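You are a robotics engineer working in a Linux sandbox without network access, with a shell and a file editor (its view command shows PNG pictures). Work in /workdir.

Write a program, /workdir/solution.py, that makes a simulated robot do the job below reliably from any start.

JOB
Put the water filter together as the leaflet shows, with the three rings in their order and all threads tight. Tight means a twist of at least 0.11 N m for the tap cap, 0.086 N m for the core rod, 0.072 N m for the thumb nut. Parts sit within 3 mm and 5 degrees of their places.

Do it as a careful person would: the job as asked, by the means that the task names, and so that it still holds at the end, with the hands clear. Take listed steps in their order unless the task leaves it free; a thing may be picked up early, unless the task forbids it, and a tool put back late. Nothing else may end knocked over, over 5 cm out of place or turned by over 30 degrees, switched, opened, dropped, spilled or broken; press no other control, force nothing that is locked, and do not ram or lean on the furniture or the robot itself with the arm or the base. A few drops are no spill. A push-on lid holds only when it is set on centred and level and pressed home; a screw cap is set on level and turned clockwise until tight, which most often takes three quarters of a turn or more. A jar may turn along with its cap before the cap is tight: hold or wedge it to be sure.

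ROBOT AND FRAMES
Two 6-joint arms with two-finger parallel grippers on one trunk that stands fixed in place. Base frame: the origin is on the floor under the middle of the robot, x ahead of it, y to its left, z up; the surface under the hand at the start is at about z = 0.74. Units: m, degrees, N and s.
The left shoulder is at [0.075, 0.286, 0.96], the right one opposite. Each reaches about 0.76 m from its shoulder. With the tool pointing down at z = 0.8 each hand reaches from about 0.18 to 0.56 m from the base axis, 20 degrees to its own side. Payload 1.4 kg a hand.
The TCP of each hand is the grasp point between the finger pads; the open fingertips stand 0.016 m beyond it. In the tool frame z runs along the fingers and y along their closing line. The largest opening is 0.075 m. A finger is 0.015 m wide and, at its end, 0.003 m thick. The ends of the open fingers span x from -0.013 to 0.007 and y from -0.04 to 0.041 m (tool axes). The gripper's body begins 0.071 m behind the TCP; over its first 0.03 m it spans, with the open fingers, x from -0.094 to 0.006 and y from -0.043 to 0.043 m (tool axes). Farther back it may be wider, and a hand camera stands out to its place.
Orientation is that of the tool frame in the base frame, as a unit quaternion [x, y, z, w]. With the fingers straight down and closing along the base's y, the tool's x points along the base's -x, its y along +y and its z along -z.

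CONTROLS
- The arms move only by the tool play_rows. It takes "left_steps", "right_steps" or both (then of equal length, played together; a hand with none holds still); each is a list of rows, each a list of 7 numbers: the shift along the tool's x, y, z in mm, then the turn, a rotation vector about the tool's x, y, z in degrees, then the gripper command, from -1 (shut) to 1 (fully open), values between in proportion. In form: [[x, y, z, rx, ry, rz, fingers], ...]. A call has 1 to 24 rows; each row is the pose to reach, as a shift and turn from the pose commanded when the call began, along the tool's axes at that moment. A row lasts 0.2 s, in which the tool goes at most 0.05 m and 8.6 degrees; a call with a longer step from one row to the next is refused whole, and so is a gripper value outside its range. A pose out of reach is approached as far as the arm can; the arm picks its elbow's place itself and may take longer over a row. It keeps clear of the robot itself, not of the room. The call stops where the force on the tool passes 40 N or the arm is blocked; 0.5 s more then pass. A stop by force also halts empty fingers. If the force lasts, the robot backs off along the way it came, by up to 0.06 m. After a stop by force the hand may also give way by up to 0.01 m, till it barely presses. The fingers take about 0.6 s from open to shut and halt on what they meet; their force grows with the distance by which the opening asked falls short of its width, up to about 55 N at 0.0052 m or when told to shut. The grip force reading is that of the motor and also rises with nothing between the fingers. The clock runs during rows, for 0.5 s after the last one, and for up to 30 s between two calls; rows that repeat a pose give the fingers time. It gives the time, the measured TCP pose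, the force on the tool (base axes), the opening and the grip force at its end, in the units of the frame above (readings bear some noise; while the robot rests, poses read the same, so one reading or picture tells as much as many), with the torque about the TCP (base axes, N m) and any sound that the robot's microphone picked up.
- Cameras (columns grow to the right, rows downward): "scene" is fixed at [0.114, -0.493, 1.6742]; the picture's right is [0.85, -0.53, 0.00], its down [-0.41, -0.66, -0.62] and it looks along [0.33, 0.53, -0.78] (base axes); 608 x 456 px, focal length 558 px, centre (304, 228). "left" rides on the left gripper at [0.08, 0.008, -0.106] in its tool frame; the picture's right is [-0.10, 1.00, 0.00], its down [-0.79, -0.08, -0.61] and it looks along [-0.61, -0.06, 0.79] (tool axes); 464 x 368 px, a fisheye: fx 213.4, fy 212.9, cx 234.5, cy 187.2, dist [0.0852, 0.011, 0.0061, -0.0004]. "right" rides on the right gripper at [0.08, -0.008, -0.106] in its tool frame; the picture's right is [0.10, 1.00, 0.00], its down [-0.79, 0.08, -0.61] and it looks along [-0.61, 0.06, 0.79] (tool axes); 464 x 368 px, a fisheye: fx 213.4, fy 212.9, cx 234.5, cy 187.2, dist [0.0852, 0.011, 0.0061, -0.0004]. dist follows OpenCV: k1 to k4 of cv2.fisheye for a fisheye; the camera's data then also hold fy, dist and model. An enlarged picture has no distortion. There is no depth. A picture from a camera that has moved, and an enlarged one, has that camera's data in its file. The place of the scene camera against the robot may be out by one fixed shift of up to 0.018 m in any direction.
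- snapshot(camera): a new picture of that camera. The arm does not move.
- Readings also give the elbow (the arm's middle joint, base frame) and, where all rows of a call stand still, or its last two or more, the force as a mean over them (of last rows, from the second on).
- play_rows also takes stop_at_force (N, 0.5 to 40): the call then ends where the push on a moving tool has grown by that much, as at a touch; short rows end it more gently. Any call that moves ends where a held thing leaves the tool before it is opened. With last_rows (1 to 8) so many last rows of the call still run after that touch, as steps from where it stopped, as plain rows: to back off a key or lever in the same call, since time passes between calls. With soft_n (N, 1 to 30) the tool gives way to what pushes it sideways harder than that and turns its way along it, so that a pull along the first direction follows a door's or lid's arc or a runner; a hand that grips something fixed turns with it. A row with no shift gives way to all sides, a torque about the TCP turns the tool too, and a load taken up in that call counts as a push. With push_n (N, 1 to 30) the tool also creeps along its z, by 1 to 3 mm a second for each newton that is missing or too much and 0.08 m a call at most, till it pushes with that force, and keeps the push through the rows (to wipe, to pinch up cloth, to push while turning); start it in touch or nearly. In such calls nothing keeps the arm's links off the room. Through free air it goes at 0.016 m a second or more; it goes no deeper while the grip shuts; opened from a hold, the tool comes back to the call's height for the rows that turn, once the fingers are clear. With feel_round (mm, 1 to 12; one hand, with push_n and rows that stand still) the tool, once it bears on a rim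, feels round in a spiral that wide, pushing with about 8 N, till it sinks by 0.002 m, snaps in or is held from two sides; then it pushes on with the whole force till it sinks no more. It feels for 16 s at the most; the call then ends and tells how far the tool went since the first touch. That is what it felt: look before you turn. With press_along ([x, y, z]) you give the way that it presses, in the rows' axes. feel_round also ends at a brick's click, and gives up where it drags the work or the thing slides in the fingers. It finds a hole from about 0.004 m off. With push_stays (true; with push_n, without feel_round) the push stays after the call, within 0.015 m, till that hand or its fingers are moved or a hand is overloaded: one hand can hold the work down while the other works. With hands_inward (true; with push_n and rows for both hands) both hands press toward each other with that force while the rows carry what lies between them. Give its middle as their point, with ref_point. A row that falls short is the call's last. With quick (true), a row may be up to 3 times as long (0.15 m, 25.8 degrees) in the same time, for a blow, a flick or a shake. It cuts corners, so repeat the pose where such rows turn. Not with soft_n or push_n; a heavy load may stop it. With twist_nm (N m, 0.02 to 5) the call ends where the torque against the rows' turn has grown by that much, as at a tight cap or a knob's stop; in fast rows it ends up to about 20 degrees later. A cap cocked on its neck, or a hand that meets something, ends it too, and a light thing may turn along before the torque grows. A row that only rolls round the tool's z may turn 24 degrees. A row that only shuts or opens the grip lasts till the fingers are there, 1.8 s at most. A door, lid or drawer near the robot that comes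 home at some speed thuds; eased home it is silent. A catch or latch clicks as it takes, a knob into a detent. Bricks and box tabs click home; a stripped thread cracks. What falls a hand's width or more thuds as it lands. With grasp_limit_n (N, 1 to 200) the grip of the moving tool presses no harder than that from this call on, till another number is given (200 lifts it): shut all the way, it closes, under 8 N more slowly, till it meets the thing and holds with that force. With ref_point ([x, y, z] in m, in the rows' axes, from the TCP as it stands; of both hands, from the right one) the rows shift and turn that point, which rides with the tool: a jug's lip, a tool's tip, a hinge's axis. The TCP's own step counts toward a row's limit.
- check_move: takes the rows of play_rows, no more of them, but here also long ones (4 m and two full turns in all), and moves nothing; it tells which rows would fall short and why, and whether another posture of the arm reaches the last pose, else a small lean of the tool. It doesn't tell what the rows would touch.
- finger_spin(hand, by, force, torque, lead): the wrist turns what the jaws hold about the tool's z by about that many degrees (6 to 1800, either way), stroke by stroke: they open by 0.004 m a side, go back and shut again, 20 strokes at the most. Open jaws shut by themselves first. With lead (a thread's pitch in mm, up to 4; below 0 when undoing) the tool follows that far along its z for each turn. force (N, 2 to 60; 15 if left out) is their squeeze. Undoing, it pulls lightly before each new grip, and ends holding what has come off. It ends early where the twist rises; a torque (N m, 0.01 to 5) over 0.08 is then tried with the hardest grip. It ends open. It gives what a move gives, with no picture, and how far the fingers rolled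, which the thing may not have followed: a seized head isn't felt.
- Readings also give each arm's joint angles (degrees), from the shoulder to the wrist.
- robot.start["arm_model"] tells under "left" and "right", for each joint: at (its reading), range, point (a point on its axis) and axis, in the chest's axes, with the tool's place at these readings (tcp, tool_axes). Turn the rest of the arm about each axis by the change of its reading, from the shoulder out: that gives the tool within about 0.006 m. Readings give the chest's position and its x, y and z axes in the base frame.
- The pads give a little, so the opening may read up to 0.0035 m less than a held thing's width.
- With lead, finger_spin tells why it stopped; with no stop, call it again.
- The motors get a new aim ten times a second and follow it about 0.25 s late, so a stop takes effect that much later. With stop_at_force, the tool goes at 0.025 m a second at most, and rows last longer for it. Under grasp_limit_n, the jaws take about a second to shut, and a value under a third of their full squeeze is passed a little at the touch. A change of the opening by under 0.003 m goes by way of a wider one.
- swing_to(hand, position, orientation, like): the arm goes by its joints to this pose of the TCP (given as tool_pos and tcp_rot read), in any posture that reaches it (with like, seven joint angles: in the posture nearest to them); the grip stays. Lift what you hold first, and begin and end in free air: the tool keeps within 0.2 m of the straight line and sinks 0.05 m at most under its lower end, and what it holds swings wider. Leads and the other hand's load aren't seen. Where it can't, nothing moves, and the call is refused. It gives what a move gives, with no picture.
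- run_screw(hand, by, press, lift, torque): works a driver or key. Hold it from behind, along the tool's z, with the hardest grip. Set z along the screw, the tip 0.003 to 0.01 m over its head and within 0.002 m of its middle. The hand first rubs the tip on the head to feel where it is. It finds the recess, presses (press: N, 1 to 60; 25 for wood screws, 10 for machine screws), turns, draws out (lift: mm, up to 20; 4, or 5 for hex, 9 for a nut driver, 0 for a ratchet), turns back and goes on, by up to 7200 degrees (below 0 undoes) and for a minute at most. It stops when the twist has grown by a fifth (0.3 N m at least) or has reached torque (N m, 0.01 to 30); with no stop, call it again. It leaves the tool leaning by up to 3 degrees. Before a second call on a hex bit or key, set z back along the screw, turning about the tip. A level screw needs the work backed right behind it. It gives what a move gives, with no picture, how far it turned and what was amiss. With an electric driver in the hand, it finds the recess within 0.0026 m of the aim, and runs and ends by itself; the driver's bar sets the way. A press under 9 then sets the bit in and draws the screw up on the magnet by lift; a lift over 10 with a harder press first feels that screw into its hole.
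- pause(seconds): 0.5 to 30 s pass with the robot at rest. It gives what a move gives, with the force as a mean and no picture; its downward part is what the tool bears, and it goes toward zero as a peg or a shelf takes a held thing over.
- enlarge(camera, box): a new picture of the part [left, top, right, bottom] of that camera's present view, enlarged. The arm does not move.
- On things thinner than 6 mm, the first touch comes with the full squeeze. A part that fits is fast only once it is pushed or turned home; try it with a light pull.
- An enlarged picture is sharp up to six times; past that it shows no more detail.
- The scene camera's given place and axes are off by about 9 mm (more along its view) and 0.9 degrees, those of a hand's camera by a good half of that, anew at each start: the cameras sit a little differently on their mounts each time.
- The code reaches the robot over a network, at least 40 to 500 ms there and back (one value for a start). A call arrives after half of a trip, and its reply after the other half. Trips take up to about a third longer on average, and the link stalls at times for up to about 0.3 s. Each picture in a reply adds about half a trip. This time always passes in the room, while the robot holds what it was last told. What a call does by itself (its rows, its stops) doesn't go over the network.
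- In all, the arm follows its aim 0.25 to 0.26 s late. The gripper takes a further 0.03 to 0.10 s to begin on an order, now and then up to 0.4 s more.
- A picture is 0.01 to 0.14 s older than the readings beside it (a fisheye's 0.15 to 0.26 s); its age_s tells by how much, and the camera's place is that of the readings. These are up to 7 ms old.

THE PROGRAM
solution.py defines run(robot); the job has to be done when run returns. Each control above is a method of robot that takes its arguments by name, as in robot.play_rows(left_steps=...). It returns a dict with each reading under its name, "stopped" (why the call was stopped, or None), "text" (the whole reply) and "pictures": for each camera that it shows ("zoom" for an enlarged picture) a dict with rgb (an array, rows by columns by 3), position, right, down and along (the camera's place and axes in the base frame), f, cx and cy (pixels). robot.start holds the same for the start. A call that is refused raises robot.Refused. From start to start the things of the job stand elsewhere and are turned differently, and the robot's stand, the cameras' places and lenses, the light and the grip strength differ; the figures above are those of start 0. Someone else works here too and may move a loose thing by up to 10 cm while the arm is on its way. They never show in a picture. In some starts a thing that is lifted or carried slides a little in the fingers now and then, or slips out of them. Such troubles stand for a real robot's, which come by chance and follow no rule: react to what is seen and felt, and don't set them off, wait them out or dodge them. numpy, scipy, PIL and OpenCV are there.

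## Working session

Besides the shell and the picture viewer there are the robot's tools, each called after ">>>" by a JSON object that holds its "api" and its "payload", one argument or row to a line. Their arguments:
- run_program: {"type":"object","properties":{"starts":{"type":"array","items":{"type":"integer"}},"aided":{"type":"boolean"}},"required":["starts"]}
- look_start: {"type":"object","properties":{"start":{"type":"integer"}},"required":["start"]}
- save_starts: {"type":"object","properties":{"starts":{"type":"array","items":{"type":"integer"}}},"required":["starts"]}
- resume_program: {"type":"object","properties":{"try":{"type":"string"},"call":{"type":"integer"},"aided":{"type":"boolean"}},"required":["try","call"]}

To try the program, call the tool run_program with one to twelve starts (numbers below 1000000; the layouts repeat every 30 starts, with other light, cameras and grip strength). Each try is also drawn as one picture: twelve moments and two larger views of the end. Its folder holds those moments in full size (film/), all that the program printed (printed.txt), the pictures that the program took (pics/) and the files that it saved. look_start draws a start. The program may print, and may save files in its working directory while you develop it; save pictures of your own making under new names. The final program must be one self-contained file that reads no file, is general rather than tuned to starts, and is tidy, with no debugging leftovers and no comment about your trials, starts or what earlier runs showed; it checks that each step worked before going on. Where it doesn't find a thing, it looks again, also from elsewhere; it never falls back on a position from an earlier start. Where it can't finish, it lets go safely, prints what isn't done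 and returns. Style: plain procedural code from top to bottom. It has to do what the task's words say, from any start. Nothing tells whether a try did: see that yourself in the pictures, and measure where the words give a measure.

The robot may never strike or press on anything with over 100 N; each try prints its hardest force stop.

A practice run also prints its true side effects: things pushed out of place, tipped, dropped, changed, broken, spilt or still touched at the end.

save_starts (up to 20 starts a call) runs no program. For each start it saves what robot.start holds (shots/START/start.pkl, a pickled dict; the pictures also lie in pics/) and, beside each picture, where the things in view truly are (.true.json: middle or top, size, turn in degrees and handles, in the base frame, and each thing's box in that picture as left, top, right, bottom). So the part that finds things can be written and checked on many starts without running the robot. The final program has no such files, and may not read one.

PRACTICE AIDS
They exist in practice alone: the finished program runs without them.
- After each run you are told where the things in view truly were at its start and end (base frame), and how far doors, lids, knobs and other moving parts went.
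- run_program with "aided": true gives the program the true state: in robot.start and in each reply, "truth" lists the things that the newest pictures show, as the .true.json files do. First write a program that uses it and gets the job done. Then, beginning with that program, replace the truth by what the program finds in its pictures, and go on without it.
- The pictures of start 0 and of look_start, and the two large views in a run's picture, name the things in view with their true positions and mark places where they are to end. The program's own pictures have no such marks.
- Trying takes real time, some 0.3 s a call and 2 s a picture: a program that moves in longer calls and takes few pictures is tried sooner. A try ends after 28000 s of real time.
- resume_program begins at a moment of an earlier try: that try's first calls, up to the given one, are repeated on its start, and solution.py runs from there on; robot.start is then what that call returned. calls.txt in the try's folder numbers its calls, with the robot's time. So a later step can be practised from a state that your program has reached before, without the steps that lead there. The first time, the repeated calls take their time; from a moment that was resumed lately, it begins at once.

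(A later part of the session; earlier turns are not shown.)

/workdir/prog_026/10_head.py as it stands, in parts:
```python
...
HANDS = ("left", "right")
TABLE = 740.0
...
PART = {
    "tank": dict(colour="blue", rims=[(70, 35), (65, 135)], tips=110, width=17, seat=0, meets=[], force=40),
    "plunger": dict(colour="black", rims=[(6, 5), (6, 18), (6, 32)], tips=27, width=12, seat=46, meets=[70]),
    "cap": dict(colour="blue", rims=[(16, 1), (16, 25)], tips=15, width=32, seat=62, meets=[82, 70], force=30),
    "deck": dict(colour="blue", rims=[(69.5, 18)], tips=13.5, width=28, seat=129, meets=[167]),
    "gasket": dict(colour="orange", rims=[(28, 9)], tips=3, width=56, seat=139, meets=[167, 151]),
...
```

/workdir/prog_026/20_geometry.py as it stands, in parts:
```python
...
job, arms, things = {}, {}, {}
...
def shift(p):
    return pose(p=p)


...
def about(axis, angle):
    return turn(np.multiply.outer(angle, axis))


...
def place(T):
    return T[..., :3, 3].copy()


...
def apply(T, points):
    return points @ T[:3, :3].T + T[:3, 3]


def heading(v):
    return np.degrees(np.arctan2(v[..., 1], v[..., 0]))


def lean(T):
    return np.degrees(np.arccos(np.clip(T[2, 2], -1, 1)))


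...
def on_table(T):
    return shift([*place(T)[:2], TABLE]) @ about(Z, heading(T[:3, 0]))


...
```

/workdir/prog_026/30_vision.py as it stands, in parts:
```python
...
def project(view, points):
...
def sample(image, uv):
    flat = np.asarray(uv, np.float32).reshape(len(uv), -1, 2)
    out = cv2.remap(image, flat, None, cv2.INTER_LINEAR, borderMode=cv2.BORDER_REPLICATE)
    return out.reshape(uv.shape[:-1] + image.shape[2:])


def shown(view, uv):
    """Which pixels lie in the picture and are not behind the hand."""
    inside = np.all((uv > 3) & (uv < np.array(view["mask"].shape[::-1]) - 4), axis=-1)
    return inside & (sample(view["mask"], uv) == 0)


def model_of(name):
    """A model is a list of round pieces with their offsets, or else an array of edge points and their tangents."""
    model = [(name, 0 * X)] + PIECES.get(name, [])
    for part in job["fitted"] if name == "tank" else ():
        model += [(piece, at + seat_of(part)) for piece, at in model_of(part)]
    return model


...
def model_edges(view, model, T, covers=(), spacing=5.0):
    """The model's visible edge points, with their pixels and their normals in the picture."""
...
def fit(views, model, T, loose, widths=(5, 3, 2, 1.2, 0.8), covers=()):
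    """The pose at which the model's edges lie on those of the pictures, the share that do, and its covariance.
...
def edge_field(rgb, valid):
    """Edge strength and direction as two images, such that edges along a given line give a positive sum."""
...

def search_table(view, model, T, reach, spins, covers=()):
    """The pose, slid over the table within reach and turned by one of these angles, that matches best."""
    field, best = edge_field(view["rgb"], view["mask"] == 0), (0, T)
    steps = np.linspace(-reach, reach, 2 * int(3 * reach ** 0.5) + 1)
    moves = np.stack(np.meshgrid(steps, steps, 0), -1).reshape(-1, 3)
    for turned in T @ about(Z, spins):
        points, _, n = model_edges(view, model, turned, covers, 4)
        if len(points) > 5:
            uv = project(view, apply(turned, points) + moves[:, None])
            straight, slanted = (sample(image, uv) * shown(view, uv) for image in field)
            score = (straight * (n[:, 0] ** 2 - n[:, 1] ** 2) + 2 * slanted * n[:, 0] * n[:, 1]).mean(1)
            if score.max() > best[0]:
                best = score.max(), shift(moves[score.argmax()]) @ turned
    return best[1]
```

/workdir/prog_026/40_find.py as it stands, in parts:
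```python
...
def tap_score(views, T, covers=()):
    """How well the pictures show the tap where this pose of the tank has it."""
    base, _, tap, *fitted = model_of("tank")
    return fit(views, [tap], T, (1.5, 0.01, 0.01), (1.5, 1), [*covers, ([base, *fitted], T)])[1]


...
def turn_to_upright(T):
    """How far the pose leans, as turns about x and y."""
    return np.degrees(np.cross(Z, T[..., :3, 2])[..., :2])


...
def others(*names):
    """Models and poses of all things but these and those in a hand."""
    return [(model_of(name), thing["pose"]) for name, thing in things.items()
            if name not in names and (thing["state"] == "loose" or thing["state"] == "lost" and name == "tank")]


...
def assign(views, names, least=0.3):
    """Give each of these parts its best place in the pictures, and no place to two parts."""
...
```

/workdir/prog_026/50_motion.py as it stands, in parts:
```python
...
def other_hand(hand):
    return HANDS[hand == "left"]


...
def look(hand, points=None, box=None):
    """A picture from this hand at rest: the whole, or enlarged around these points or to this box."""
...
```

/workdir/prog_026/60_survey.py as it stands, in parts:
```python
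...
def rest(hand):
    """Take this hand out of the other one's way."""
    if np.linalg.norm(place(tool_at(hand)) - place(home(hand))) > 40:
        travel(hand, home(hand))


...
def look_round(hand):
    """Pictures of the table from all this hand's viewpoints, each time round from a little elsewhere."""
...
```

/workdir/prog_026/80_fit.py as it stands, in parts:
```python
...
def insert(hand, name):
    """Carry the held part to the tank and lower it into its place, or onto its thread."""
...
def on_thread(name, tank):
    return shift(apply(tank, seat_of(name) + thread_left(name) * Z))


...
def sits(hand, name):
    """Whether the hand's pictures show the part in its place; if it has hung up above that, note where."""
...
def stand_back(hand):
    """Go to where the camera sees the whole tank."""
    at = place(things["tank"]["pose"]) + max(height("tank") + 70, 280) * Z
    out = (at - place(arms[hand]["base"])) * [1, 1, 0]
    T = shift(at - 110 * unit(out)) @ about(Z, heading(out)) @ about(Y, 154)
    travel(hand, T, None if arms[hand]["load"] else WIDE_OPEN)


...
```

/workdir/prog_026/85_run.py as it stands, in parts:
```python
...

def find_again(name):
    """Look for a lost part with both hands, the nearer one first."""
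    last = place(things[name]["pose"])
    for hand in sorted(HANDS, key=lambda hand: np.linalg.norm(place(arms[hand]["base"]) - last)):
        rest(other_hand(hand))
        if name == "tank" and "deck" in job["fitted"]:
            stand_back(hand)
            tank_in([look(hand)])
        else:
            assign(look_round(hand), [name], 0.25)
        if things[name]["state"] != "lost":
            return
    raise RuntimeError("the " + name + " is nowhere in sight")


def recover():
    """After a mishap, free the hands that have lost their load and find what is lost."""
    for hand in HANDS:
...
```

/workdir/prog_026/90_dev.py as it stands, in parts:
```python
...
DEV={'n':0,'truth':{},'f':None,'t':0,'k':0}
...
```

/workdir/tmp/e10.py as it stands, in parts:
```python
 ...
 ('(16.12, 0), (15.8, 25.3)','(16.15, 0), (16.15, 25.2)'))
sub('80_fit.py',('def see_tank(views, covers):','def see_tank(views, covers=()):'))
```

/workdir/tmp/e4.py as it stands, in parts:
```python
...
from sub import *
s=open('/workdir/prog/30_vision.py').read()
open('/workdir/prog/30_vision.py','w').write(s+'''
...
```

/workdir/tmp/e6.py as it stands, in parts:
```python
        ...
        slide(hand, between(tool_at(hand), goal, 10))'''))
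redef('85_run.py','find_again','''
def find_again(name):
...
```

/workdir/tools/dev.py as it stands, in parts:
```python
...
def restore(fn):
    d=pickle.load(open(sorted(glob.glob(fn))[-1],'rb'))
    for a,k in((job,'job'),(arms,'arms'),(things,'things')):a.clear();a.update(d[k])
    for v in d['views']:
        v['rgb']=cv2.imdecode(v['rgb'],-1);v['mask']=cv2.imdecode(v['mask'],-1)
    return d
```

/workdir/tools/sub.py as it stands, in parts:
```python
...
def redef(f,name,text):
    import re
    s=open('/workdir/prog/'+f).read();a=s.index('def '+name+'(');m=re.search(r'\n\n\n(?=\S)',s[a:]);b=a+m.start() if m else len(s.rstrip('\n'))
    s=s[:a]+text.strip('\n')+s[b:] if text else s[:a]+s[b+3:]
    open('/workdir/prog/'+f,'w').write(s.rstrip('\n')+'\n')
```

```bash
cd /workdir && cat tools/sub.py; grep -n "search_table\|tank_in\|see_tank" -r prog tools/*.py exp/full.py | grep -v "^prog/80\|t_head" | head; cat > tmp/e.py <<'EOF'
import sys;sys.path.insert(0,'tools')
from sub import *
redef('30_vision.py','search_table','''def search_table(view, model, T, reach, covers=()):
    """The pose, slid over the table within reach, at which the model's outline matches best."""
    points, _, n = model_edges(view, model, T, covers, 4)
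    if len(points) < 6:
        return T
    steps = np.linspace(-reach, reach, 2 * int(3 * reach ** 0.5) + 1)
    moves = np.stack(np.meshgrid(steps, steps, 0), -1).reshape(-1, 3)
    uv = project(view, apply(T, points) + moves[:, None])
    straight, slanted = (sample(image, uv) * shown(view, uv) for image in edge_field(view["rgb"], view["mask"] == 0))
    score = (straight * (n[:, 0] ** 2 - n[:, 1] ** 2) + 2 * slanted * n[:, 0] * n[:, 1]).mean(1)
    return shift(moves[score.argmax()]) @ T
''')
redef('80_fit.py','tank_in','''def fit_tank(views, T, covers):
    """Fit the tank roughly in the first picture, a whole one, then in all; its pose and how well it fits."""
    T = fit(views[:1], model_of("tank"), T, (8, 0.05, 5), (3, 2), covers)[0]
    return fit(views, model_of("tank"), T, (5, 0.5, 3), (3, 2, 1.2, 0.8), covers)[:2]


def fit_tap(views, T, covers):
    """The tank's pose, turned a little if its tap shows clearly better there, and how well the tap shows."""
    best = T, tap_score(views, T, covers)
    for spin in (2, -2, 5, -5, 9, -9, 13, -13, 17, -17):
        if best[1] > 0.5:
            break
        turned = fit_tank(views, T @ about(Z, spin), covers)[0]
        score = tap_score(views, turned, covers)
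        if score > max(best[1] + 0.1, 0.36):
            best = turned, score
    log("  see tap", heading(T[:3, 0]), heading(best[0][:3, 0]), best[1]) if spin != 2 else 0  #DEV
    return best


def tank_in(views, covers=()):
    """The tank's pose as these pictures of one hand show it, or None."""
    covers, found, best = [*covers, *others("tank")], None, 0.28
    for reach in (16, 35, 110):
        T = search_table(views[0], model_of("tank"), things["tank"]["pose"], reach, covers)
        T, score = fit_tank(views, T, covers)
        log("  see tank", place(T) - place(things["tank"]["pose"]), turn_to_upright(T), heading(T[:3, 0]), score)  #DEV
        if score > best + 0.02 and lean(T) < 4 and abs(T[2, 3] - TABLE) < 12:
            found, best = T, score
        if best > 0.52:
            break
    if found is not None and "cap" not in job["fitted"]:
        found, score = fit_tap(views, found, covers)
        if score < 0.28 and not job["fitted"]:
            return None
    if found is not None:
        things["tank"].update(pose=on_table(found), state="loose", mark=None)
    return found
''')
redef('85_run.py','find_again','''def find_again(name):
    """Look for a lost part with both hands, the nearer one first: all over the table, and in its place."""
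    last = place(things[name]["pose"])
    for hand in sorted(HANDS, key=lambda hand: np.linalg.norm(place(arms[hand]["base"]) - last)):
        rest(other_hand(hand))
        if name == "tank" and "deck" in job["fitted"]:
            stand_back(hand)
            tank_in([look(hand)])
        elif last[2] > TABLE + 40 and not arms[hand]["load"]:
            stand_back(hand)
            sits(hand, name)
        if things[name]["state"] == "lost":
            assign(look_round(hand), [name], 0.25)
        if things[name]["state"] != "lost":
            return
    raise RuntimeError("the " + name + " is nowhere in sight")
''')
EOF
python tmp/e.py
cat > tools/t_head2.py <<'EOF'
from dev import *
def log(*a):pass
rng=np.random.default_rng(0);n=0;bad=0;t0=time.time()
for f in sorted(sum([glob.glob('runs/'+g+'/k*'+k+'.pkl') for g in sys.argv[1:] for k in('line_cap','line_plunger','done_plunger','lost_tank')],[])):
    for p in (0,rng.choice([-7,7,3.5,-3.5]),rng.choice([-15,15,-11,11])):
        d=restore(f);views=d['views'];tr=d['truth']['tank']['yaw']-90
        if 'cap' in job['fitted']:continue
        name=list(PART)[1+len(job['fitted'])]
        things['tank']['pose']=shift(place(things['tank']['pose']))@about(Z,tr+p)
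        T=tank_in(views,[(model_of(name),d['T'] if 'line' in f else on_thread(name,things['tank']['pose']))]);n+=1
        e=None if T is None else round(heading(T[:3,0])-tr,1)
        if e is None or abs(e)>1.5:print(f[5:],p,e,flush=True)
print(n,time.time()-t0)
EOF
(timeout 570 python tools/t_head2.py '023_*' '030_*' &  timeout 570 python tools/t_head2.py '024_*' '025_*'; wait)
```

```text
def sub(f,*pairs):
    s=open('/workdir/prog/'+f).read()
    for a,b in pairs:
        assert s.count(a)==1,(f,a,s.count(a));s=s.replace(a,b)
    open('/workdir/prog/'+f,'w').write(s)
def redef(f,name,text):
    import re
    s=open('/workdir/prog/'+f).read();a=s.index('def '+name+'(');m=re.search(r'\n\n\n(?=\S)',s[a:]);b=a+m.start() if m else len(s.rstrip('\n'))
    s=s[:a]+text.strip('\n')+s[b:] if text else s[:a]+s[b+3:]
    open('/workdir/prog/'+f,'w').write(s.rstrip('\n')+'\n')
prog/30_vision.py:225:def search_table(view, model, T, reach, spins, covers=()):
prog/70_handle.py:224:    see_tank([look(hand)])
prog/85_run.py:12:            tank_in([look(hand)])
tools/mock.py:40:dev.look=look;dev.search_table=dev.search=lambda v,m,T,*a,**k:T;dev.fit=lambda v,m,T,*a,**k:(T,.8,np.eye(6));dev.colour_share=lambda *a:(1,1000)
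tools/t_see2.py:11:        try:T=see_tank(views,covers);e=np.linalg.norm(apply(T,p)-apply(d['tank'],p))
tools/t_stage.py:1:# when does a later stage of tank_in differ from the first, and was it right?
  see tank [-0.  -0.   0.7] [ 0.3  -0.08] -99.79699235352358 0.5650209308485435
  see tank [-0.  -0.   0.7] [ 0.3  -0.08] -99.79758243424888 0.5650125495068694
  see tank [0.18 0.02 0.47] [ 0.14 -0.05] -112.67971405027899 0.4603526044390529
  see tank [0.18 0.02 0.47] [ 0.14 -0.05] -112.67971405027899 0.4603526044390529
  see tank [0.18 0.02 0.47] [ 0.14 -0.05] -112.67971405027899 0.4603526044390529
  see tap -112.67971405027899 -99.79701119210853 0.8324375288648397
  see tank [-0.   -0.    0.45] [ 0.29 -0.14] -99.72415416812726 0.5467302093012156
  see tank [-0.   -0.    0.45] [ 0.29 -0.14] -99.72451211959324 0.5461166456390351
  see tank [-0.   -0.03  0.4 ] [ 0.18 -0.03] -85.1691339387309 0.44981286775661256
  see tank [-0.   -0.03  0.4 ] [ 0.18 -0.03] -85.1691339387309 0.44981286775661256
  see tank [-0.   -0.03  0.4 ] [ 0.18 -0.03] -85.1691339387309 0.44981286775661256
  see tap -85.1691339387309 -99.72552770414703 0.790904782711631
  see tank [-0.   0.   0.6] [ 0.23 -0.08] -99.88304112782161 0.5704333647249559
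  see tank [0.15 0.06 0.39] [ 0.14 -0.04] -96.2439346040794 0.49292156512201407
  see tank [0.15 0.06 0.39] [ 0.14 -0.04] -96.2439346040794 0.49292156512201407
  see tank [0.15 0.06 0.39] [ 0.14 -0.04] -96.2439346040794 0.49292156512201407
  see tap -96.2439346040794 -99.88248849871925 0.7161658678803466
  see tank [ 0.07 -0.02  0.42] [ 0.1  -0.05] -113.4431799567762 0.4833656034583978
  see tank [ 0.07 -0.02  0.42] [ 0.1  -0.05] -113.4431799567762 0.4833656034583978
  see tank [ 0.07 -0.02  0.42] [ 0.1  -0.05] -113.4431799567762 0.4833656034583978
  see tap -113.4431799567762 -99.8842965172703 0.7220103707105323
  see tank [0.   0.   0.39] [ 0.45 -0.15] -99.76764738638192 0.5742605658372778
  see tank [0.34 0.45 0.01] [ 0.44 -0.24] -106.2429158182133 0.42691512830883743
  see tank [0.34 0.45 0.01] [ 0.44 -0.24] -106.2429158182133 0.42691512830883743
  see tank [0.34 0.45 0.01] [ 0.44 -0.24] -106.2429158182133 0.42691512830883743
  see tap -106.2429158182133 -99.7679289797725 0.7542661503540696
  see tank [0.34 0.43 0.02] [ 0.45 -0.26] -115.48586031432683 0.4193931227212554
  see tank [0.34 0.43 0.02] [ 0.45 -0.26] -115.48586031432683 0.4193931227212554
  see tank [0.34 0.43 0.02] [ 0.45 -0.26] -115.48586031432683 0.4193931227212554
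  see tap -115.48586031432683 -99.767725253392 0.7542984574865104
  see tank [-0.    0.   -0.31] [0.34 0.1 ] -99.80279685765029 0.6425012657434737
  see tank [ 0.17  0.16 -0.42] [0.33 0.03] -103.83156347099407 0.5192683997978436
  see tank [ 0.18  0.18 -0.42] [0.34 0.03] -103.86981242845926 0.516521474923385
  see tank [ 0.18  0.18 -0.42] [0.34 0.03] -103.86981242845926 0.516521474923385
  see tap -103.83156347099407 -99.80366796697615 0.7087827622965428
  see tank [ 0.26  0.04 -0.41] [ 0.21 -0.09] -90.3358350755179 0.4146810279560997
  see tank [ 0.26  0.04 -0.41] [ 0.21 -0.09] -90.3358350755179 0.4146810279560997
  see tank [ 0.26  0.04 -0.41] [ 0.21 -0.09] -90.3358350755179 0.4146810279560997
  see tap -90.3358350755179 -99.80357697879933 0.7072411745525877
  see tank [ 0.    0.   -0.58] [0.22 0.16] -100.29497961317108 0.6196239027935876
  see tank [ 0.    0.   -0.58] [0.22 0.16] -100.29467672504076 0.6196370114503634
  see tank [ 0.07  0.14 -0.73] [0.12 0.09] -89.95339600615365 0.4188793730081144
  see tank [ 0.1   0.08 -0.7 ] [0.12 0.08] -90.00556215741783 0.42402903794422553
  see tank [ 0.09  0.09 -0.7 ] [0.13 0.1 ] -90.0169761942798 0.4239474468091046
  see tap -89.95339600615365 -100.29509573410489 0.6651273155444453
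  see tank [-0.   -0.    0.45] [-0.29  0.1 ] -100.91245705983346 0.4763066280065445
  see tank [-0.   -0.    0.45] [-0.29  0.1 ] -100.91245705983346 0.4763066280065445
  see tank [-0.   -0.    0.45] [-0.29  0.1 ] -100.91245705983346 0.4763066280065445
  see tank [-0.    0.    0.45] [-0.29  0.1 ] -100.91327461990261 0.47609412598342515
  see tank [-0.    0.    0.45] [-0.29  0.1 ] -100.9123906450907 0.47634460955100294
  see tank [-0.    0.    0.45] [-0.29  0.1 ] -100.9123906450907 0.47634460955100294
  see tank [0.27 0.06 0.31] [-0.43  0.11] -112.31445747337685 0.3956147643767098
  see tank [0.28 0.06 0.3 ] [-0.42  0.1 ] -112.30284678175562 0.3959456307895811
  see tank [0.28 0.06 0.3 ] [-0.42  0.1 ] -112.30284678175562 0.3959456307895811
  see tap -112.31445747337685 -100.91117805433448 0.5329426154396855
  see tank [0.   0.   1.41] [ 0.13 -0.06] -99.71368442952858 0.5277542281539366
  see tank [-0.   -0.    1.41] [ 0.13 -0.06] -99.71395807460702 0.5277743724961945
  see tank [0.3  0.06 1.04] [-0.09  0.01] -110.5527039314781 0.45217465691482184
  see tank [0.32 0.07 1.02] [-0.11  0.01] -110.79335823981087 0.451667378769867
  see tank [0.32 0.06 1.02] [-0.11  0.01] -110.76739040463556 0.451301081041212
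  see tap -110.5527039314781 -99.71398894054698 0.7802502751753636
  see tank [-0.   -0.    1.36] [ 0.05 -0.16] -99.73934753751692 0.548321695147727
  see tank [-0.    0.    1.36] [ 0.05 -0.16] -99.73913661802688 0.5479872699758378
  see tank [0.18 0.01 1.15] [-0.15 -0.07] -110.53306532750388 0.44343391149246375
  see tank [0.17 0.01 1.16] [-0.14 -0.07] -110.59288986464873 0.4447004297557898
  see tank [0.17 0.01 1.16] [-0.14 -0.07] -110.59288986464873 0.4447004297557898
  see tap -110.53306532750388 -99.73883635185429 0.7822059207768521
  see tank [ 0.   -0.    2.29] [ 0.14 -0.16] -99.76550845146177 0.5578298441624295
  see tank [0.   0.   2.29] [ 0.14 -0.16] -99.76580004625447 0.5563954216312833
  see tank [0.2  0.02 2.05] [-0.02 -0.12] -92.13489597566928 0.5121354080504322
  see tank [0.2  0.02 2.05] [-0.02 -0.12] -92.14367463653771 0.5123962074745289
  see tank [0.18 0.03 2.07] [ 0.   -0.12] -92.15800813141854 0.513135858339461
  see tap -92.13489597566928 -99.76585879521026 0.6732643930961382
  see tank [-0.   -0.    1.36] [ 0.19 -0.06] -99.61688928482633 0.5640514974562001
  see tank [0.2  0.17 1.14] [ 0.06 -0.15] -91.99887076032024 0.41524324833943077
  see tank [0.19 0.15 1.15] [ 0.05 -0.14] -92.00562341950035 0.41495887000177123
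  see tank [0.22 0.23 1.12] [ 0.09 -0.14] -91.97765098857184 0.41390462302350955
  see tap -91.99887076032024 -99.61711188961415 0.7480587005588435
  see tank [0.37 0.44 1.03] [ 0.13 -0.24] -89.28038415827301 0.40498393723681286
  see tank [0.37 0.43 1.03] [ 0.13 -0.24] -89.27519761625759 0.4044258405482193
  see tank [0.37 0.43 1.04] [ 0.13 -0.24] -89.27054934546695 0.405325970371114
  see tap -89.28038415827301 -99.6171221348927 0.7480363515648311
  see tank [ 0.01 -0.    1.14] [0.17 0.12] -99.69812710840617 0.6419201616899889
  see tank [0.   0.   1.14] [0.17 0.13] -99.69587781752996 0.6413289527164405
  see tank [0.42 0.37 0.88] [ 0.25 -0.2 ] -113.18828166100242 0.3739045412889402
  see tank [0.42 0.37 0.88] [ 0.25 -0.2 ] -113.18828166100242 0.3739045412889402
  see tank [0.42 0.37 0.88] [ 0.25 -0.2 ] -113.18828166100242 0.3739045412889402
  see tap -113.18828166100242 -99.69938321710612 0.7368448341732394
  see tank [-0.    0.    1.07] [0.06 0.28] -99.97300048561563 0.6144001725817948
  see tank [ 0.15 -0.    0.89] [-0.13  0.2 ] -93.29874121538404 0.4648656271509086
  see tank [ 0.15 -0.01  0.89] [-0.14  0.2 ] -93.29586998814655 0.46515111075895704
  see tank [ 0.13 -0.01  0.91] [-0.13  0.2 ] -93.30506062637575 0.4650158209842973
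  see tap -93.29874121538404 -99.96841842376122 0.7061071839483596
  see tank [0.3  0.13 0.84] [-0.13  0.06] -89.23708648134493 0.40965463183932327
  see tank [0.47 0.06 0.52] [-0.42 -0.05] -90.37391285775794 0.4370902131900905
  see tank [0.4  0.1  0.68] [-0.29 -0.02] -90.38886545529351 0.4307206750745112
  see tap -90.37391285775794 -99.9729886555824 0.7066946790612215
  see tank [0.   0.   1.95] [-0.24  0.14] -100.04109451638044 0.4559866705580302
  see tank [0.   0.   1.95] [-0.24  0.14] -100.04284189178955 0.4568915057580533
  see tank [0.   0.   1.95] [-0.24  0.14] -100.0423559808979 0.4562204355286539
  see tank [0.   0.   1.95] [-0.24  0.14] -100.04225020842902 0.4561100780490666
  see tank [0.   0.   1.95] [-0.24  0.14] -100.04342614074721 0.4563831030444208
  see tank [0.   0.   1.95] [-0.24  0.14] -100.03753419549885 0.4561702733303118
  see tank [0.26 0.06 1.8 ] [-0.36  0.09] -116.12083361510797 0.37317508716923004  see tank [-0.    0.    0.36] [ 0.18 -0.11] -99.3882807455411 0.583751297584702
  see tank [-0.   -0.    0.36] [ 0.18 -0.12] -99.39012114271587 0.5836367133924976
  see tank [0.18 0.04 0.2 ] [ 0.07 -0.08] -110.66655997175982 0.4969851112712239
  see tank [0.18 0.04 0.2 ] [ 0.07 -0.08] -110.66655997175982 0.4969851112712239
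  see tank [0.18 0.04 0.2 ] [ 0.07 -0.08] -110.66655997175982 0.4969851112712239
  see tap -110.66655997175982 -99.38817404385803 0.8087390057731997
  see tank [0.   0.   0.25] [ 0.18 -0.19] -99.42861975273773 0.5620781786241549
  see tank [0.   0.   0.25] [ 0.18 -0.19] -99.43003831565564 0.5619453210230277
  see tank [0.15 0.01 0.07] [ 0.02 -0.1 ] -83.19519076084225 0.49401365387969876
  see tank [0.15 0.01 0.07] [ 0.02 -0.1 ] -83.19519076084225 0.49401365387969876
  see tank [0.15 0.01 0.07] [ 0.02 -0.1 ] -83.19519076084225 0.49401365387969876
  see tap -83.19519076084225 -99.42815407099316 0.777060914028518
  see tank [0.   0.   0.93] [ 0.29 -0.21] -99.41938854000188 0.5360205728977785
  see tank [0.14 0.07 0.8 ] [ 0.27 -0.2 ] -95.35979320860889 0.47691515107820776
  see tank [0.14 0.07 0.8 ] [ 0.27 -0.2 ] -95.35979320860889 0.47691515107820776
  see tank [0.14 0.07 0.8 ] [ 0.27 -0.2 ] -95.35979320860889 0.47691515107820776
  see tap -95.35979320860889 -99.42605826083927 0.664191129998876
  see tank [0.24 0.08 0.67] [ 0.19 -0.21] -114.6590094563691 0.46411958887254157
  see tank [0.24 0.08 0.67] [ 0.19 -0.21] -114.6590094563691 0.46411958887254157
  see tank [0.24 0.08 0.67] [ 0.19 -0.21] -114.6590094563691 0.46411958887254157
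  see tap -114.6590094563691 -99.42265120583826 0.6628077567672743
  see tank [ 0.   -0.   -0.24] [0.23 0.03] -99.3865780214625 0.5552748512539528
  see tank [ 0.3   0.33 -0.64] [ 0.15 -0.07] -105.07055840369554 0.42074306874644457
  see tank [ 0.3   0.34 -0.67] [ 0.14 -0.07] -105.63546356855882 0.4268407426678911
  see tank [ 0.3   0.34 -0.67] [ 0.14 -0.07] -105.63546356855882 0.4268407426678911
  see tap -105.07055840369554 -99.38709244474188 0.7130155714970225
  see tank [ 0.22  0.23 -0.63] [ 0.08 -0.03] -114.29093001602912 0.4197759970764792
  see tank [ 0.23  0.24 -0.65] [ 0.08 -0.03] -114.27718660577194 0.42037862242977336
  see tank [ 0.23  0.24 -0.65] [ 0.08 -0.03] -114.27718660577194 0.42037862242977336
  see tap -114.29093001602912 -99.38620743041639 0.7131261274397357
  see tank [-0.   -0.   -0.32] [0.3  0.32] -99.4187470381426 0.6385169099176199
  see tank [-0.16 -0.19 -0.47] [-0.11  0.57] -108.8102946296821 0.3633713548347825
  see tank [-0.16 -0.19 -0.47] [-0.11  0.57] -108.8102946296821 0.3633713548347825
  see tank [-0.16 -0.19 -0.47] [-0.11  0.57] -108.8102946296821 0.3633713548347825
  see tap -108.8102946296821 -99.42027135068628 0.71950758960957
  see tank [ 0.13  0.36 -0.5 ] [0.42 0.33] -86.39735244845583 0.41223930468504794
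  see tank [ 0.16  0.29 -0.49] [0.32 0.25] -88.25833773535727 0.39784728177017953
  see tank [ 0.16  0.29 -0.49] [0.32 0.25] -88.25833773535727 0.39784728177017953
  see tap -86.39735244845583 -99.42043889642669 0.719513571498819
  see tank [-0.   -0.   -0.72] [0.28 0.27] -99.54708071236841 0.6130267375998794
  see tank [-0.   -0.   -0.72] [0.28 0.27] -99.5469633296778 0.6130967848576838
  see tank [ 0.27  0.02 -0.79] [0.17 0.09] -87.43694080240577 0.4167427119106411
  see tank [ 0.27  0.06 -0.81] [0.17 0.09] -87.4013529446837 0.4194204578387542
  see tank [ 0.23  0.12 -0.83] [0.24 0.18] -86.5012718966046 0.431859072919058
  see tap -87.43694080240577 -99.54883144464407 0.6851294910562502
  see tank [-0.    0.    0.21] [-0.31 -0.04] -99.93779897053048 0.5096672124208386
  see tank [-0.    0.    0.21] [-0.31 -0.04] -99.93779897053048 0.5096672124208386
  see tank [-0.    0.    0.21] [-0.31 -0.04] -99.93779897053048 0.5096672124208386
  see tap -99.93779897053048 -99.93779897053048 0.38543224837747525
  see tank [0.07 0.   0.17] [-0.34 -0.04] -99.62517387327728 0.5111301263677801
  see tank [0.07 0.   0.17] [-0.34 -0.04] -99.62517387327728 0.5111301263677801
  see tank [0.07 0.   0.17] [-0.34 -0.04] -99.62517387327728 0.5111301263677801
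  see tap -99.62517387327728 -99.62517387327728 0.3823361802659578
  see tank [0.22 0.04 0.08] [-0.42 -0.04] -111.86391710317588 0.4336463794258508
  see tank [0.22 0.04 0.08] [-0.42 -0.04] -111.86391710317588 0.4336463794258508
  see tank [0.22 0.04 0.08] [-0.42 -0.04] -111.86391710317588 0.4336463794258508
  see tap -111.86391710317588 -99.95734966266711 0.3857336910975199
  see tank [ 0.   -0.    1.13] [-0.22  0.11] -100.06690620305532 0.46060853742028857
  see tank [-0.    0.    1.13] [-0.22  0.11] -100.06545303275172 0.46085288127727564
  see tank [-0.   -0.    1.12] [-0.22  0.12] -100.06602690918604 0.46033251973646405
  see tank [-0.    0.    1.13] [-0.22  0.11] -100.06392988944937 0.46054197307817674
  see tank [ 0.   -0.    1.13] [-0.22  0.11] -100.06875471014006 0.4610788416497699
  see tank [0.   0.   1.13] [-0.22  0.11] -100.06684176194703 0.4607376963185807
  see tank [0.33 0.39 0.66] [-0.14  0.27] -110.28256595015861 0.4082074304898965
  see tank [0.32 0.4  0.66] [-0.14  0.27] -110.414997739772 0.4074038170980294
  see tank [0.27 0.35 0.72] [-0.14  0.25] -109.47507391366116 0.41035363113629775
  see tap -110.28256595015861 -100.06478244954471 0.6101696724206985
  see tank [-0.    0.    0.51] [-0.39  0.03] -99.85565419302266 0.430204551511933
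  see tank [-0.    0.    0.51] [-0.39  0.03] -99.85514315243802 0.4301496177500172
  see tank [ 0.   -0.    0.51] [-0.4   0.03] -99.85700643619751 0.43025013349136293
  see tank [-0.   -0.    0.51] [-0.4   0.03] -99.856410122878 0.4301707933666337
  see tank [-0.   -0.    0.51] [-0.4   0.04] -99.85718305550441 0.43055244021344413
  see tank [-0.   -0.    0.51] [-0.4   0.04] -99.85718305550441 0.43055244021344413
< truncated lines 193-3055 >
... tank [0.   0.   3.48] [-0.34  1.11] -100.84313381734036 0.4824604427344128
  see tank [-0.   -0.    3.49] [-0.34  1.11] -100.84284357812027 0.48157960669989186
  see tank [0.   0.01 3.48] [-0.33  1.11] -100.840879154159 0.48251887775605595
  see tank [0.   0.01 3.47] [-0.34  1.12] -100.84096986570195 0.4822824180725136
  see tank [0.   0.01 3.48] [-0.33  1.11] -100.8410004395455 0.48236606404087123
  see tank [0.   0.01 3.47] [-0.34  1.11] -100.84060570359458 0.4832564647121587
  see tank [0.14 0.08 3.11] [-0.65  1.13] -89.45116791199725 0.40098298283529465
  see tank [0.15 0.09 3.12] [-0.64  1.12] -89.47863738569842 0.40180567015916924
  see tank [0.21 0.09 3.11] [-0.66  1.07] -89.70436729927616 0.4011113463855775
  see tap -89.45116791199725 -100.8350116327537 0.6230940305708513
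  see tank [-0.   -0.    0.78] [ 0.19 -0.15] -99.65930245748518 0.5759823128112302
  see tank [0.   0.   0.79] [ 0.19 -0.15] -99.65922401370413 0.5762875080857032
  see tank [0.26 0.05 0.52] [ 0.03 -0.1 ] -110.35307775025811 0.5112600342621212
  see tank [0.26 0.05 0.52] [ 0.03 -0.1 ] -110.35307775025811 0.5112600342621212
  see tank [0.26 0.05 0.52] [ 0.03 -0.1 ] -110.35307775025811 0.5112600342621212
  see tap -110.35307775025811 -99.65870244273864 0.7869349940839707
  see tank [0.   0.   0.84] [ 0.38 -0.21] -99.66312071064428 0.5282679192456485
  see tank [-0.   -0.    0.84] [ 0.38 -0.21] -99.66227030671695 0.5284698163844969
  see tank [ 0.21 -0.09  0.45] [ 0.01 -0.01] -92.49274955784108 0.47710902215295126
  see tank [ 0.21 -0.09  0.45] [ 0.01 -0.01] -92.49274955784108 0.47710902215295126
  see tank [ 0.21 -0.09  0.45] [ 0.01 -0.01] -92.49274955784108 0.47710902215295126
  see tap -92.49274955784108 -99.65957121496513 0.657761278512996
  see tank [-0.   -0.    1.36] [ 0.19 -0.24] -99.6725817714062 0.5439972010129197
  see tank [0.   0.   1.35] [ 0.19 -0.24] -99.66248660923972 0.533189660466782
  see tank [0.18 0.01 1.07] [ 0.1  -0.28] -115.41565758840454 0.4664935494467795
  see tank [0.18 0.01 1.07] [ 0.1  -0.28] -115.41565758840454 0.4664935494467795
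  see tank [0.18 0.01 1.07] [ 0.1  -0.28] -115.41565758840454 0.4664935494467795
  see tap -115.41565758840454 -99.68171261017072 0.6465936265228258
  see tank [-0.    0.    0.27] [0.24 0.04] -99.73117686858022 0.5772598267860379
  see tank [-0.   -0.    0.28] [0.24 0.04] -99.73162825628165 0.5771234777932501
  see tank [0.26 0.33 0.01] [ 0.26 -0.06] -114.31960021603955 0.4178114510543428
  see tank [0.26 0.33 0.01] [ 0.26 -0.06] -114.31960021603955 0.4178114510543428
  see tank [0.26 0.33 0.01] [ 0.26 -0.06] -114.31960021603955 0.4178114510543428
  see tap -114.31960021603955 -99.7314054503677 0.6965585326375223
  see tank [-0.  -0.   0.1] [0.23 0.14] -99.79503475163061 0.6412408228288828
  see tank [ 0.13  0.19 -0.04] [0.24 0.11] -106.83660406303528 0.44635653356270133
  see tank [ 0.13  0.19 -0.04] [0.24 0.11] -106.83660406303528 0.44635653356270133
  see tank [ 0.13  0.19 -0.04] [0.24 0.11] -106.83660406303528 0.44635653356270133
  see tap -106.83660406303528 -99.79535389242702 0.7391282804157351
  see tank [ 0.15  0.27 -0.08] [0.28 0.13] -111.0043438657603 0.4121033263231796
  see tank [ 0.15  0.27 -0.08] [0.28 0.13] -111.0043438657603 0.4121033263231796
  see tank [ 0.15  0.27 -0.08] [0.28 0.13] -111.0043438657603 0.4121033263231796
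  see tap -111.0043438657603 -99.79517325608803 0.735953092909967
  see tank [-0.   0.  -0.4] [0.24 0.26] -99.87111711067972 0.6503931968113791
  see tank [-0.04 -0.05 -0.47] [0.11 0.33] -107.35995809721393 0.439501910428171
  see tank [-0.04 -0.05 -0.47] [0.11 0.33] -107.35995809721393 0.439501910428171
  see tank [-0.04 -0.05 -0.47] [0.11 0.33] -107.35995809721393 0.439501910428171
  see tap -107.35995809721393 -99.87122337291619 0.7308191971688915
  see tank [-0.08 -0.05 -0.45] [0.08 0.41] -111.15740493896736 0.42299542878776847
  see tank [-0.08 -0.05 -0.45] [0.08 0.41] -111.15740493896736 0.42299542878776847
  see tank [-0.08 -0.05 -0.45] [0.08 0.41] -111.15740493896736 0.42299542878776847
  see tap -111.15740493896736 -99.87198291762546 0.7308130779494683
  see tank [ 0.01 -0.    0.37] [0.26 0.16] -99.85729954550402 0.6130507859228552
  see tank [0.   0.   0.37] [0.26 0.16] -99.85660768568472 0.612798001164704
  see tank [-0.03 -0.07  0.33] [0.11 0.23] -112.68953987083675 0.3726555614522305
  see tank [-0.03 -0.07  0.33] [0.11 0.23] -112.68953987083675 0.3726555614522305
  see tank [-0.03 -0.07  0.33] [0.11 0.23] -112.68953987083675 0.3726555614522305
  see tap -112.68953987083675 -99.85708954934108 0.6794934930333694
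  see tank [ 0.   -0.   -0.48] [0.09 0.27] -99.65823189244752 0.6109707690521887
  see tank [-0.    0.   -0.49] [0.09 0.28] -99.6576991115357 0.6115278038987367
  see tank [ 0.17  0.03 -0.59] [-0.01  0.18] -86.67943970119748 0.38554121167836475
  see tank [ 0.17  0.07 -0.59] [0.03 0.2 ] -85.97183079722595 0.3806339065177107
  see tank [ 0.17 -0.13 -0.5 ] [-0.05  0.14] -87.10808138459424 0.40253879629016165
  see tap -86.67943970119748 -99.65778102191145 0.6769914291035009
  see tank [0.   0.   0.37] [ 0.18 -0.33] -99.4081163157849 0.5523770306296564
  see tank [0.   0.   0.37] [ 0.18 -0.32] -99.40663863299574 0.5530281908106427
  see tank [0.14 0.02 0.28] [ 0.08 -0.29] -90.75958791639167 0.5126478893681248
  see tank [0.14 0.02 0.28] [ 0.08 -0.29] -90.75958791639167 0.5126478893681248
  see tank [0.14 0.02 0.28] [ 0.08 -0.29] -90.75958791639167 0.5126478893681248
  see tap -90.75958791639167 -99.04684117707261 0.6079263596724738
  see tank [ 0.  -0.   0.4] [0.26 0.15] -99.91532178503212 0.5670488462720102
  see tank [ 0.   -0.    0.39] [0.25 0.15] -99.915005338747 0.5678433452988134
  see tank [0.02 0.1  0.31] [0.25 0.13] -111.52596856272126 0.4301191593202022
  see tank [0.02 0.1  0.31] [0.25 0.13] -111.52596856272126 0.4301191593202022
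  see tank [0.02 0.1  0.31] [0.25 0.13] -111.52596856272126 0.4301191593202022
  see tap -111.52596856272126 -99.91534553565518 0.7786783529069918
  see tank [0.   0.   0.83] [0.33 0.11] -99.73170101256007 0.6024724751627392
  see tank [0.   0.   0.83] [0.33 0.11] -99.73184367724983 0.6025163257489606
  see tank [-0.02  0.07  0.78] [0.31 0.14] -111.11931448386291 0.4105304393145055
  see tank [-0.02  0.07  0.78] [0.31 0.14] -111.11931448386291 0.4105304393145055
  see tank [-0.02  0.07  0.78] [0.31 0.14] -111.11931448386291 0.4105304393145055
  see tap -111.11931448386291 -99.73161212083143 0.7345315479587822
  see tank [-0.    0.   -0.42] [0.08 0.16] -99.88336979239551 0.5796216772317199
  see tank [-0.   -0.   -0.42] [0.08 0.16] -99.8834582609596 0.5801824766584612
  see tank [-0.02  0.05 -0.46] [0.05 0.21] -113.20386078906469 0.3964786923085858
  see tank [-0.02  0.05 -0.46] [0.05 0.21] -113.20386078906469 0.3964786923085858
  see tank [-0.02  0.05 -0.46] [0.05 0.21] -113.20386078906469 0.3964786923085858
  see tap -113.20386078906469 -99.88366471188634 0.7072695831154892
  see tank [ 0.   -0.    0.14] [ 0.14 -0.3 ] -99.26259426302822 0.5504577154712502
  see tank [-0.   -0.    0.14] [ 0.14 -0.3 ] -99.26210506884887 0.5510473309472679
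  see tank [0.16 0.03 0.06] [ 0.03 -0.28] -110.19137365076301 0.45633211253367006
  see tank [0.16 0.03 0.06] [ 0.03 -0.28] -110.19137365076301 0.45633211253367006
  see tank [0.16 0.03 0.06] [ 0.03 -0.28] -110.19137365076301 0.45633211253367006
  see tap -110.19137365076301 -99.26162630982941 0.5505245746352274
  see tank [-0.    0.    0.15] [0.25 0.14] -99.90785649448937 0.5892331452699172
  see tank [0.   0.   0.15] [0.25 0.14] -99.90771770817813 0.5896003553375407
  see tank [ 0.04 -0.02  0.11] [0.19 0.1 ] -111.50780100783011 0.4355533469638706
  see tank [ 0.04 -0.02  0.11] [0.19 0.1 ] -111.50780100783011 0.4355533469638706
  see tank [ 0.04 -0.02  0.11] [0.19 0.1 ] -111.50780100783011 0.4355533469638706
  see tap -111.50780100783011 -99.90806013478958 0.7757076149462037
  see tank [-0.    0.    0.68] [0.32 0.11] -99.73410179797033 0.5773747999141116
  see tank [ 0.   -0.02  0.64] [0.26 0.11] -93.17652997422981 0.44122596407024783
  see tank [ 0.   -0.02  0.64] [0.26 0.11] -93.17652997422981 0.44122596407024783
  see tank [ 0.   -0.02  0.64] [0.26 0.11] -93.17652997422981 0.44122596407024783
  see tap -93.17652997422981 -99.73418431195809 0.7251060204669966
  see tank [0.04 0.23 0.59] [0.39 0.1 ] -114.37900645104703 0.3556385089136988
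  see tank [0.04 0.23 0.59] [0.39 0.1 ] -114.37900645104703 0.3556385089136988
  see tank [0.04 0.23 0.59] [0.39 0.1 ] -114.37900645104703 0.3556385089136988
  see tap -114.37900645104703 -99.73415526842643 0.7251778161529862
  see tank [-0.    0.    0.84] [0.31 0.03] -99.82939139599135 0.6006521335478627
  see tank [-0.    0.    0.84] [0.31 0.03] -99.82924353840986 0.600136864109183
  see tank [-0.01  0.03  0.78] [0.26 0.04] -88.53740347965149 0.4567458277868191
  see tank [-0.01  0.03  0.78] [0.26 0.04] -88.53740347965149 0.4567458277868191
  see tank [-0.01  0.03  0.78] [0.26 0.04] -88.53740347965149 0.4567458277868191
  see tap -88.53740347965149 -99.82907462098986 0.7600028252049448
  see tank [ 0.   -0.    0.29] [0.2  0.13] -99.88548331747295 0.5823969688305609
  see tank [-0.01  0.01  0.19] [0.1  0.15] -106.26852336734422 0.44934804445946813
  see tank [-0.01  0.01  0.19] [0.1  0.15] -106.26852336734422 0.44934804445946813
  see tank [-0.01  0.01  0.19] [0.1  0.15] -106.26852336734422 0.44934804445946813
  see tap -106.26852336734422 -99.88542244183651 0.7092134920169869
  see tank [-0.03 -0.03  0.23] [0.09 0.19] -111.5534775319152 0.4256982073234124
  see tank [-0.03 -0.03  0.23] [0.09 0.19] -111.5534775319152 0.4256982073234124
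  see tank [-0.03 -0.03  0.23] [0.09 0.19] -111.5534775319152 0.4256982073234124
  see tap -111.5534775319152 -99.88516442143715 0.7091265413948117
  see tank [0.   0.   1.53] [-0.3   0.25] -100.30931635618703 0.5109090930302137
  see tank [0.01 0.   1.53] [-0.3   0.24] -100.30486281883336 0.5106921241338496
  see tank [0.01 0.   1.53] [-0.3   0.24] -100.30531953290128 0.5105801380062782
  see tap -100.30931635618703 -100.30931635618703 0.43912655717503274
  see tank [0.24 0.06 1.44] [-0.43  0.24] -99.09934544226338 0.4978918241272832
  see tank [0.26 0.06 1.43] [-0.43  0.24] -98.95738182144623 0.4951074270818647
  see tank [0.19 0.04 1.47] [-0.41  0.24] -99.37978953508392 0.5022096849161579
  see tap -99.09934544226338 -100.31332808244666 0.43937985731345036
  see tank [0.21 0.05 1.46] [-0.41  0.24] -118.51529091393438 0.4357408463026234
  see tank [0.3  0.14 1.44] [-0.28  0.13] -118.65756961012065 0.4325811290155049
  see tank [ 0.18 -0.01  1.45] [-0.51  0.3 ] -117.84867362614725 0.4283990556067742
  see tap -118.51529091393438 -100.31045970434941 0.44021598442860926
  see tank [-0.    0.    1.21] [ 0.08 -0.29] -102.37186747002254 0.5391411045490787
  see tank [-0.    0.    1.21] [ 0.08 -0.29] -102.37209480956463 0.539010911185814
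  see tank [0.12 0.01 1.1 ] [-0.01 -0.26] -92.96529557892072 0.4406395271595989
  see tank [0.12 0.01 1.1 ] [-0.01 -0.26] -92.96529557892072 0.4406395271595989
  see tank [0.12 0.01 1.1 ] [-0.01 -0.26] -92.96529557892072 0.4406395271595989
  see tap -92.96529557892072 -102.37014205085865 0.8113974899963273
  see tank [ 0.    0.   -0.31] [-0.27 -0.49] -102.02566155900244 0.428480353101734
  see tank [ 0.    0.   -0.31] [-0.27 -0.49] -102.02560034146872 0.4285191914707184
  see tank [ 0.    0.   -0.31] [-0.27 -0.49] -102.02560034146872 0.4285191914707184
  see tank [ 0.   -0.   -0.31] [-0.27 -0.49] -102.02655563245678 0.42817757965606035
  see tank [ 0.    0.   -0.31] [-0.27 -0.49] -102.02568199768552 0.4283878338817082
  see tank [ 0.01 -0.   -0.32] [-0.27 -0.5 ] -102.02265126685 0.4278979824009664
  see tank [ 0.27  0.17 -0.48] [-0.14 -0.58] -94.72088625564028 0.35514560101475645
  see tank [ 0.29  0.18 -0.49] [-0.14 -0.58] -94.5308101543591 0.3563215380281007
  see tank [ 0.29  0.18 -0.49] [-0.14 -0.58] -94.5308101543591 0.3563215380281007
  see tap -94.72088625564028 -102.01775673513738 0.720399655052476
  see tank [-0.    0.    0.88] [ 0.03 -0.28] -102.41742972369904 0.48946850669142433
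  see tank [-0.    0.    0.88] [ 0.03 -0.28] -102.41742972369904 0.48946850669142433
  see tank [-0.    0.    0.88] [ 0.03 -0.28] -102.41742972369904 0.48946850669142433
  see tank [-0.    0.    0.88] [ 0.03 -0.28] -102.42132208556433 0.4885525915416908
  see tank [-0.    0.    0.88] [ 0.03 -0.28] -102.42132208556433 0.4885525915416908
  see tank [-0.    0.    0.88] [ 0.03 -0.28] -102.42132208556433 0.4885525915416908
  see tank [0.3  0.08 0.61] [-0.06 -0.27] -111.73231788223113 0.4135574709021667
  see tank [0.3  0.08 0.61] [-0.06 -0.27] -111.73231788223113 0.4135574709021667
  see tank [0.3  0.08 0.61] [-0.06 -0.27] -111.73231788223113 0.4135574709021667
  see tap -111.73231788223113 -102.42457004800843 0.6681265953232652
  see tank [0.   0.   0.24] [ 0.04 -0.22] -102.41724662845411 0.5367007007614744
  see tank [0.   0.   0.24] [ 0.04 -0.22] -102.41730072403058 0.5366734878762822
  see tank [0.33 0.48 0.02] [ 0.09 -0.37] -87.63987062828161 0.3384359279242417
  see tank [0.33 0.48 0.02] [ 0.09 -0.37] -87.63987062828161 0.3384359279242417
  see tank [0.33 0.48 0.02] [ 0.09 -0.37] -87.63987062828161 0.3384359279242417
  see tap -87.63987062828161 -102.4154541379602 0.711689574358852
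  see tank [-0.   -0.    0.43] [ 0.01 -0.11] -102.51332665023749 0.5655879226575784
  see tank [-0.   -0.    0.43] [ 0.01 -0.11] -102.51345193611907 0.5654980204328336
  see tank [-0.39 -0.45  0.6 ] [-0.29  0.22] -114.97695701280038 0.32718046748739754
  see tank [-0.39 -0.45  0.6 ] [-0.29  0.22] -114.97695701280038 0.32718046748739754
  see tank [-0.39 -0.45  0.6 ] [-0.29  0.22] -114.97695701280038 0.32718046748739754
  see tap -114.97695701280038 -102.51349346270494 0.6812085198421525
  see tank [0.   0.   0.36] [-0.05 -0.1 ] -102.47485126521664 0.5910765969378311
  see tank [0.15 0.15 0.22] [-0.09 -0.12] -94.85492132800555 0.4482716421287268
  see tank [0.15 0.15 0.22] [-0.09 -0.12] -94.85492132800555 0.4482716421287268
  see tank [0.15 0.15 0.22] [-0.09 -0.12] -94.85492132800555 0.4482716421287268
  see tap -94.85492132800555 -102.47436884958825 0.6640441793419999
  see tank [ 1.14  1.29 -0.29] [ 0.45 -0.87] -113.82005570661948 0.3644743377785966
  see tank [ 1.14  1.29 -0.29] [ 0.45 -0.87] -113.82005570661948 0.3644743377785966
  see tank [ 1.14  1.29 -0.29] [ 0.45 -0.87] -113.82005570661948 0.3644743377785966
  see tap -113.82005570661948 -102.47654882351036 0.6632968519657239
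  see tank [-0.    0.    1.53] [-0.56  0.42] -102.89250798247976 0.5638014990644907
  see tank [-0.    0.    1.53] [-0.56  0.42] -102.892107832796 0.5631803511892661
  see tank [0.19 0.2  1.38] [-0.36  0.24] -116.13089155143935 0.34290213533946146
  see tank [0.15 0.18 1.39] [-0.34  0.25] -116.09571406338719 0.3409642229356556
  see tank [0.27 0.26 1.39] [-0.37  0.18] -116.88446235992322 0.3449595733584061
  see tap -116.13089155143935 -102.89108095355745 0.6493606126267979
612 535.0436019897461
```

```bash
cd /workdir
sed -i 's/^def log(\*a):pass/import dev;dev.log=lambda *a:0/' tools/t_head2.py; J=$(grep -l "see tap" /tmp/bash_jobs.*/*/stdout | head -1); grep -aoE "0[23][0-9]_start[0-9]+/k.*" $J | cut -c1-80; grep -ac "see tap" $J
```

```text
0
```

```bash
cd /workdir && for J in $(grep -l "see tap" /tmp/bash_jobs.*/*/stdout); do echo $J $(grep -ac "see tap" $J); grep -aoE "0[23][0-9]_start[0-9]+/k.*" $J | cut -c1-80; tail -1 $J | cut -c1-50; done; ls /tmp/bash_jobs.*/ | wc -l
```

```text
1
```

```bash
cd /workdir && (timeout 500 python tools/t_head2.py '030_*' > tmp/o1.txt &  timeout 500 python tools/t_head2.py '024_start10*' '023_start79' '023_start63' '024_start97' '025_start124' > tmp/o2.txt; wait); tail -n 25 tmp/o1.txt tmp/o2.txt | cut -c1-100
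```

```text
==> tmp/o1.txt <==
030_start121/k0096_lost_tank.pkl 7.0 None
030_start121/k0096_lost_tank.pkl -15 None
030_start121/k0164_line_cap.pkl 11 9.5
324 265.9531626701355

==> tmp/o2.txt <==
023_start79/k0130_line_cap.pkl -15 -11.9
023_start79/k0135_lost_tank.pkl 0 None
023_start79/k0135_lost_tank.pkl 7.0 7.7
023_start79/k0135_lost_tank.pkl 11 12.9
023_start79/k0172_line_cap.pkl -15 -11.0
023_start79/k0177_lost_tank.pkl -3.5 -2.3
023_start79/k0177_lost_tank.pkl -11 -9.1
023_start79/k0197_line_cap.pkl -15 -12.5
023_start79/k0203_lost_tank.pkl -7.0 -7.4
023_start79/k0203_lost_tank.pkl 11 12.2
023_start79/k0223_line_cap.pkl -7.0 -5.8
023_start79/k0223_line_cap.pkl -11 -11.6
023_start79/k0228_lost_tank.pkl 0 None
023_start79/k0228_lost_tank.pkl -7.0 None
023_start79/k0228_lost_tank.pkl 15 None
023_start79/k0263_lost_tank.pkl 7.0 7.6
023_start79/k0263_lost_tank.pkl 15 17.6
023_start79/k0288_line_cap.pkl -7.0 -6.5
023_start79/k0288_line_cap.pkl -15 -16.1
023_start79/k0295_line_cap.pkl 0 -1.7
023_start79/k0295_line_cap.pkl -7.0 -1.9
023_start79/k0295_line_cap.pkl -11 -1.9
023_start79/k0301_line_cap.pkl 0 -3.9
024_start97/k0110_line_cap.pkl 11 30.4
255 271.5528976917267
```

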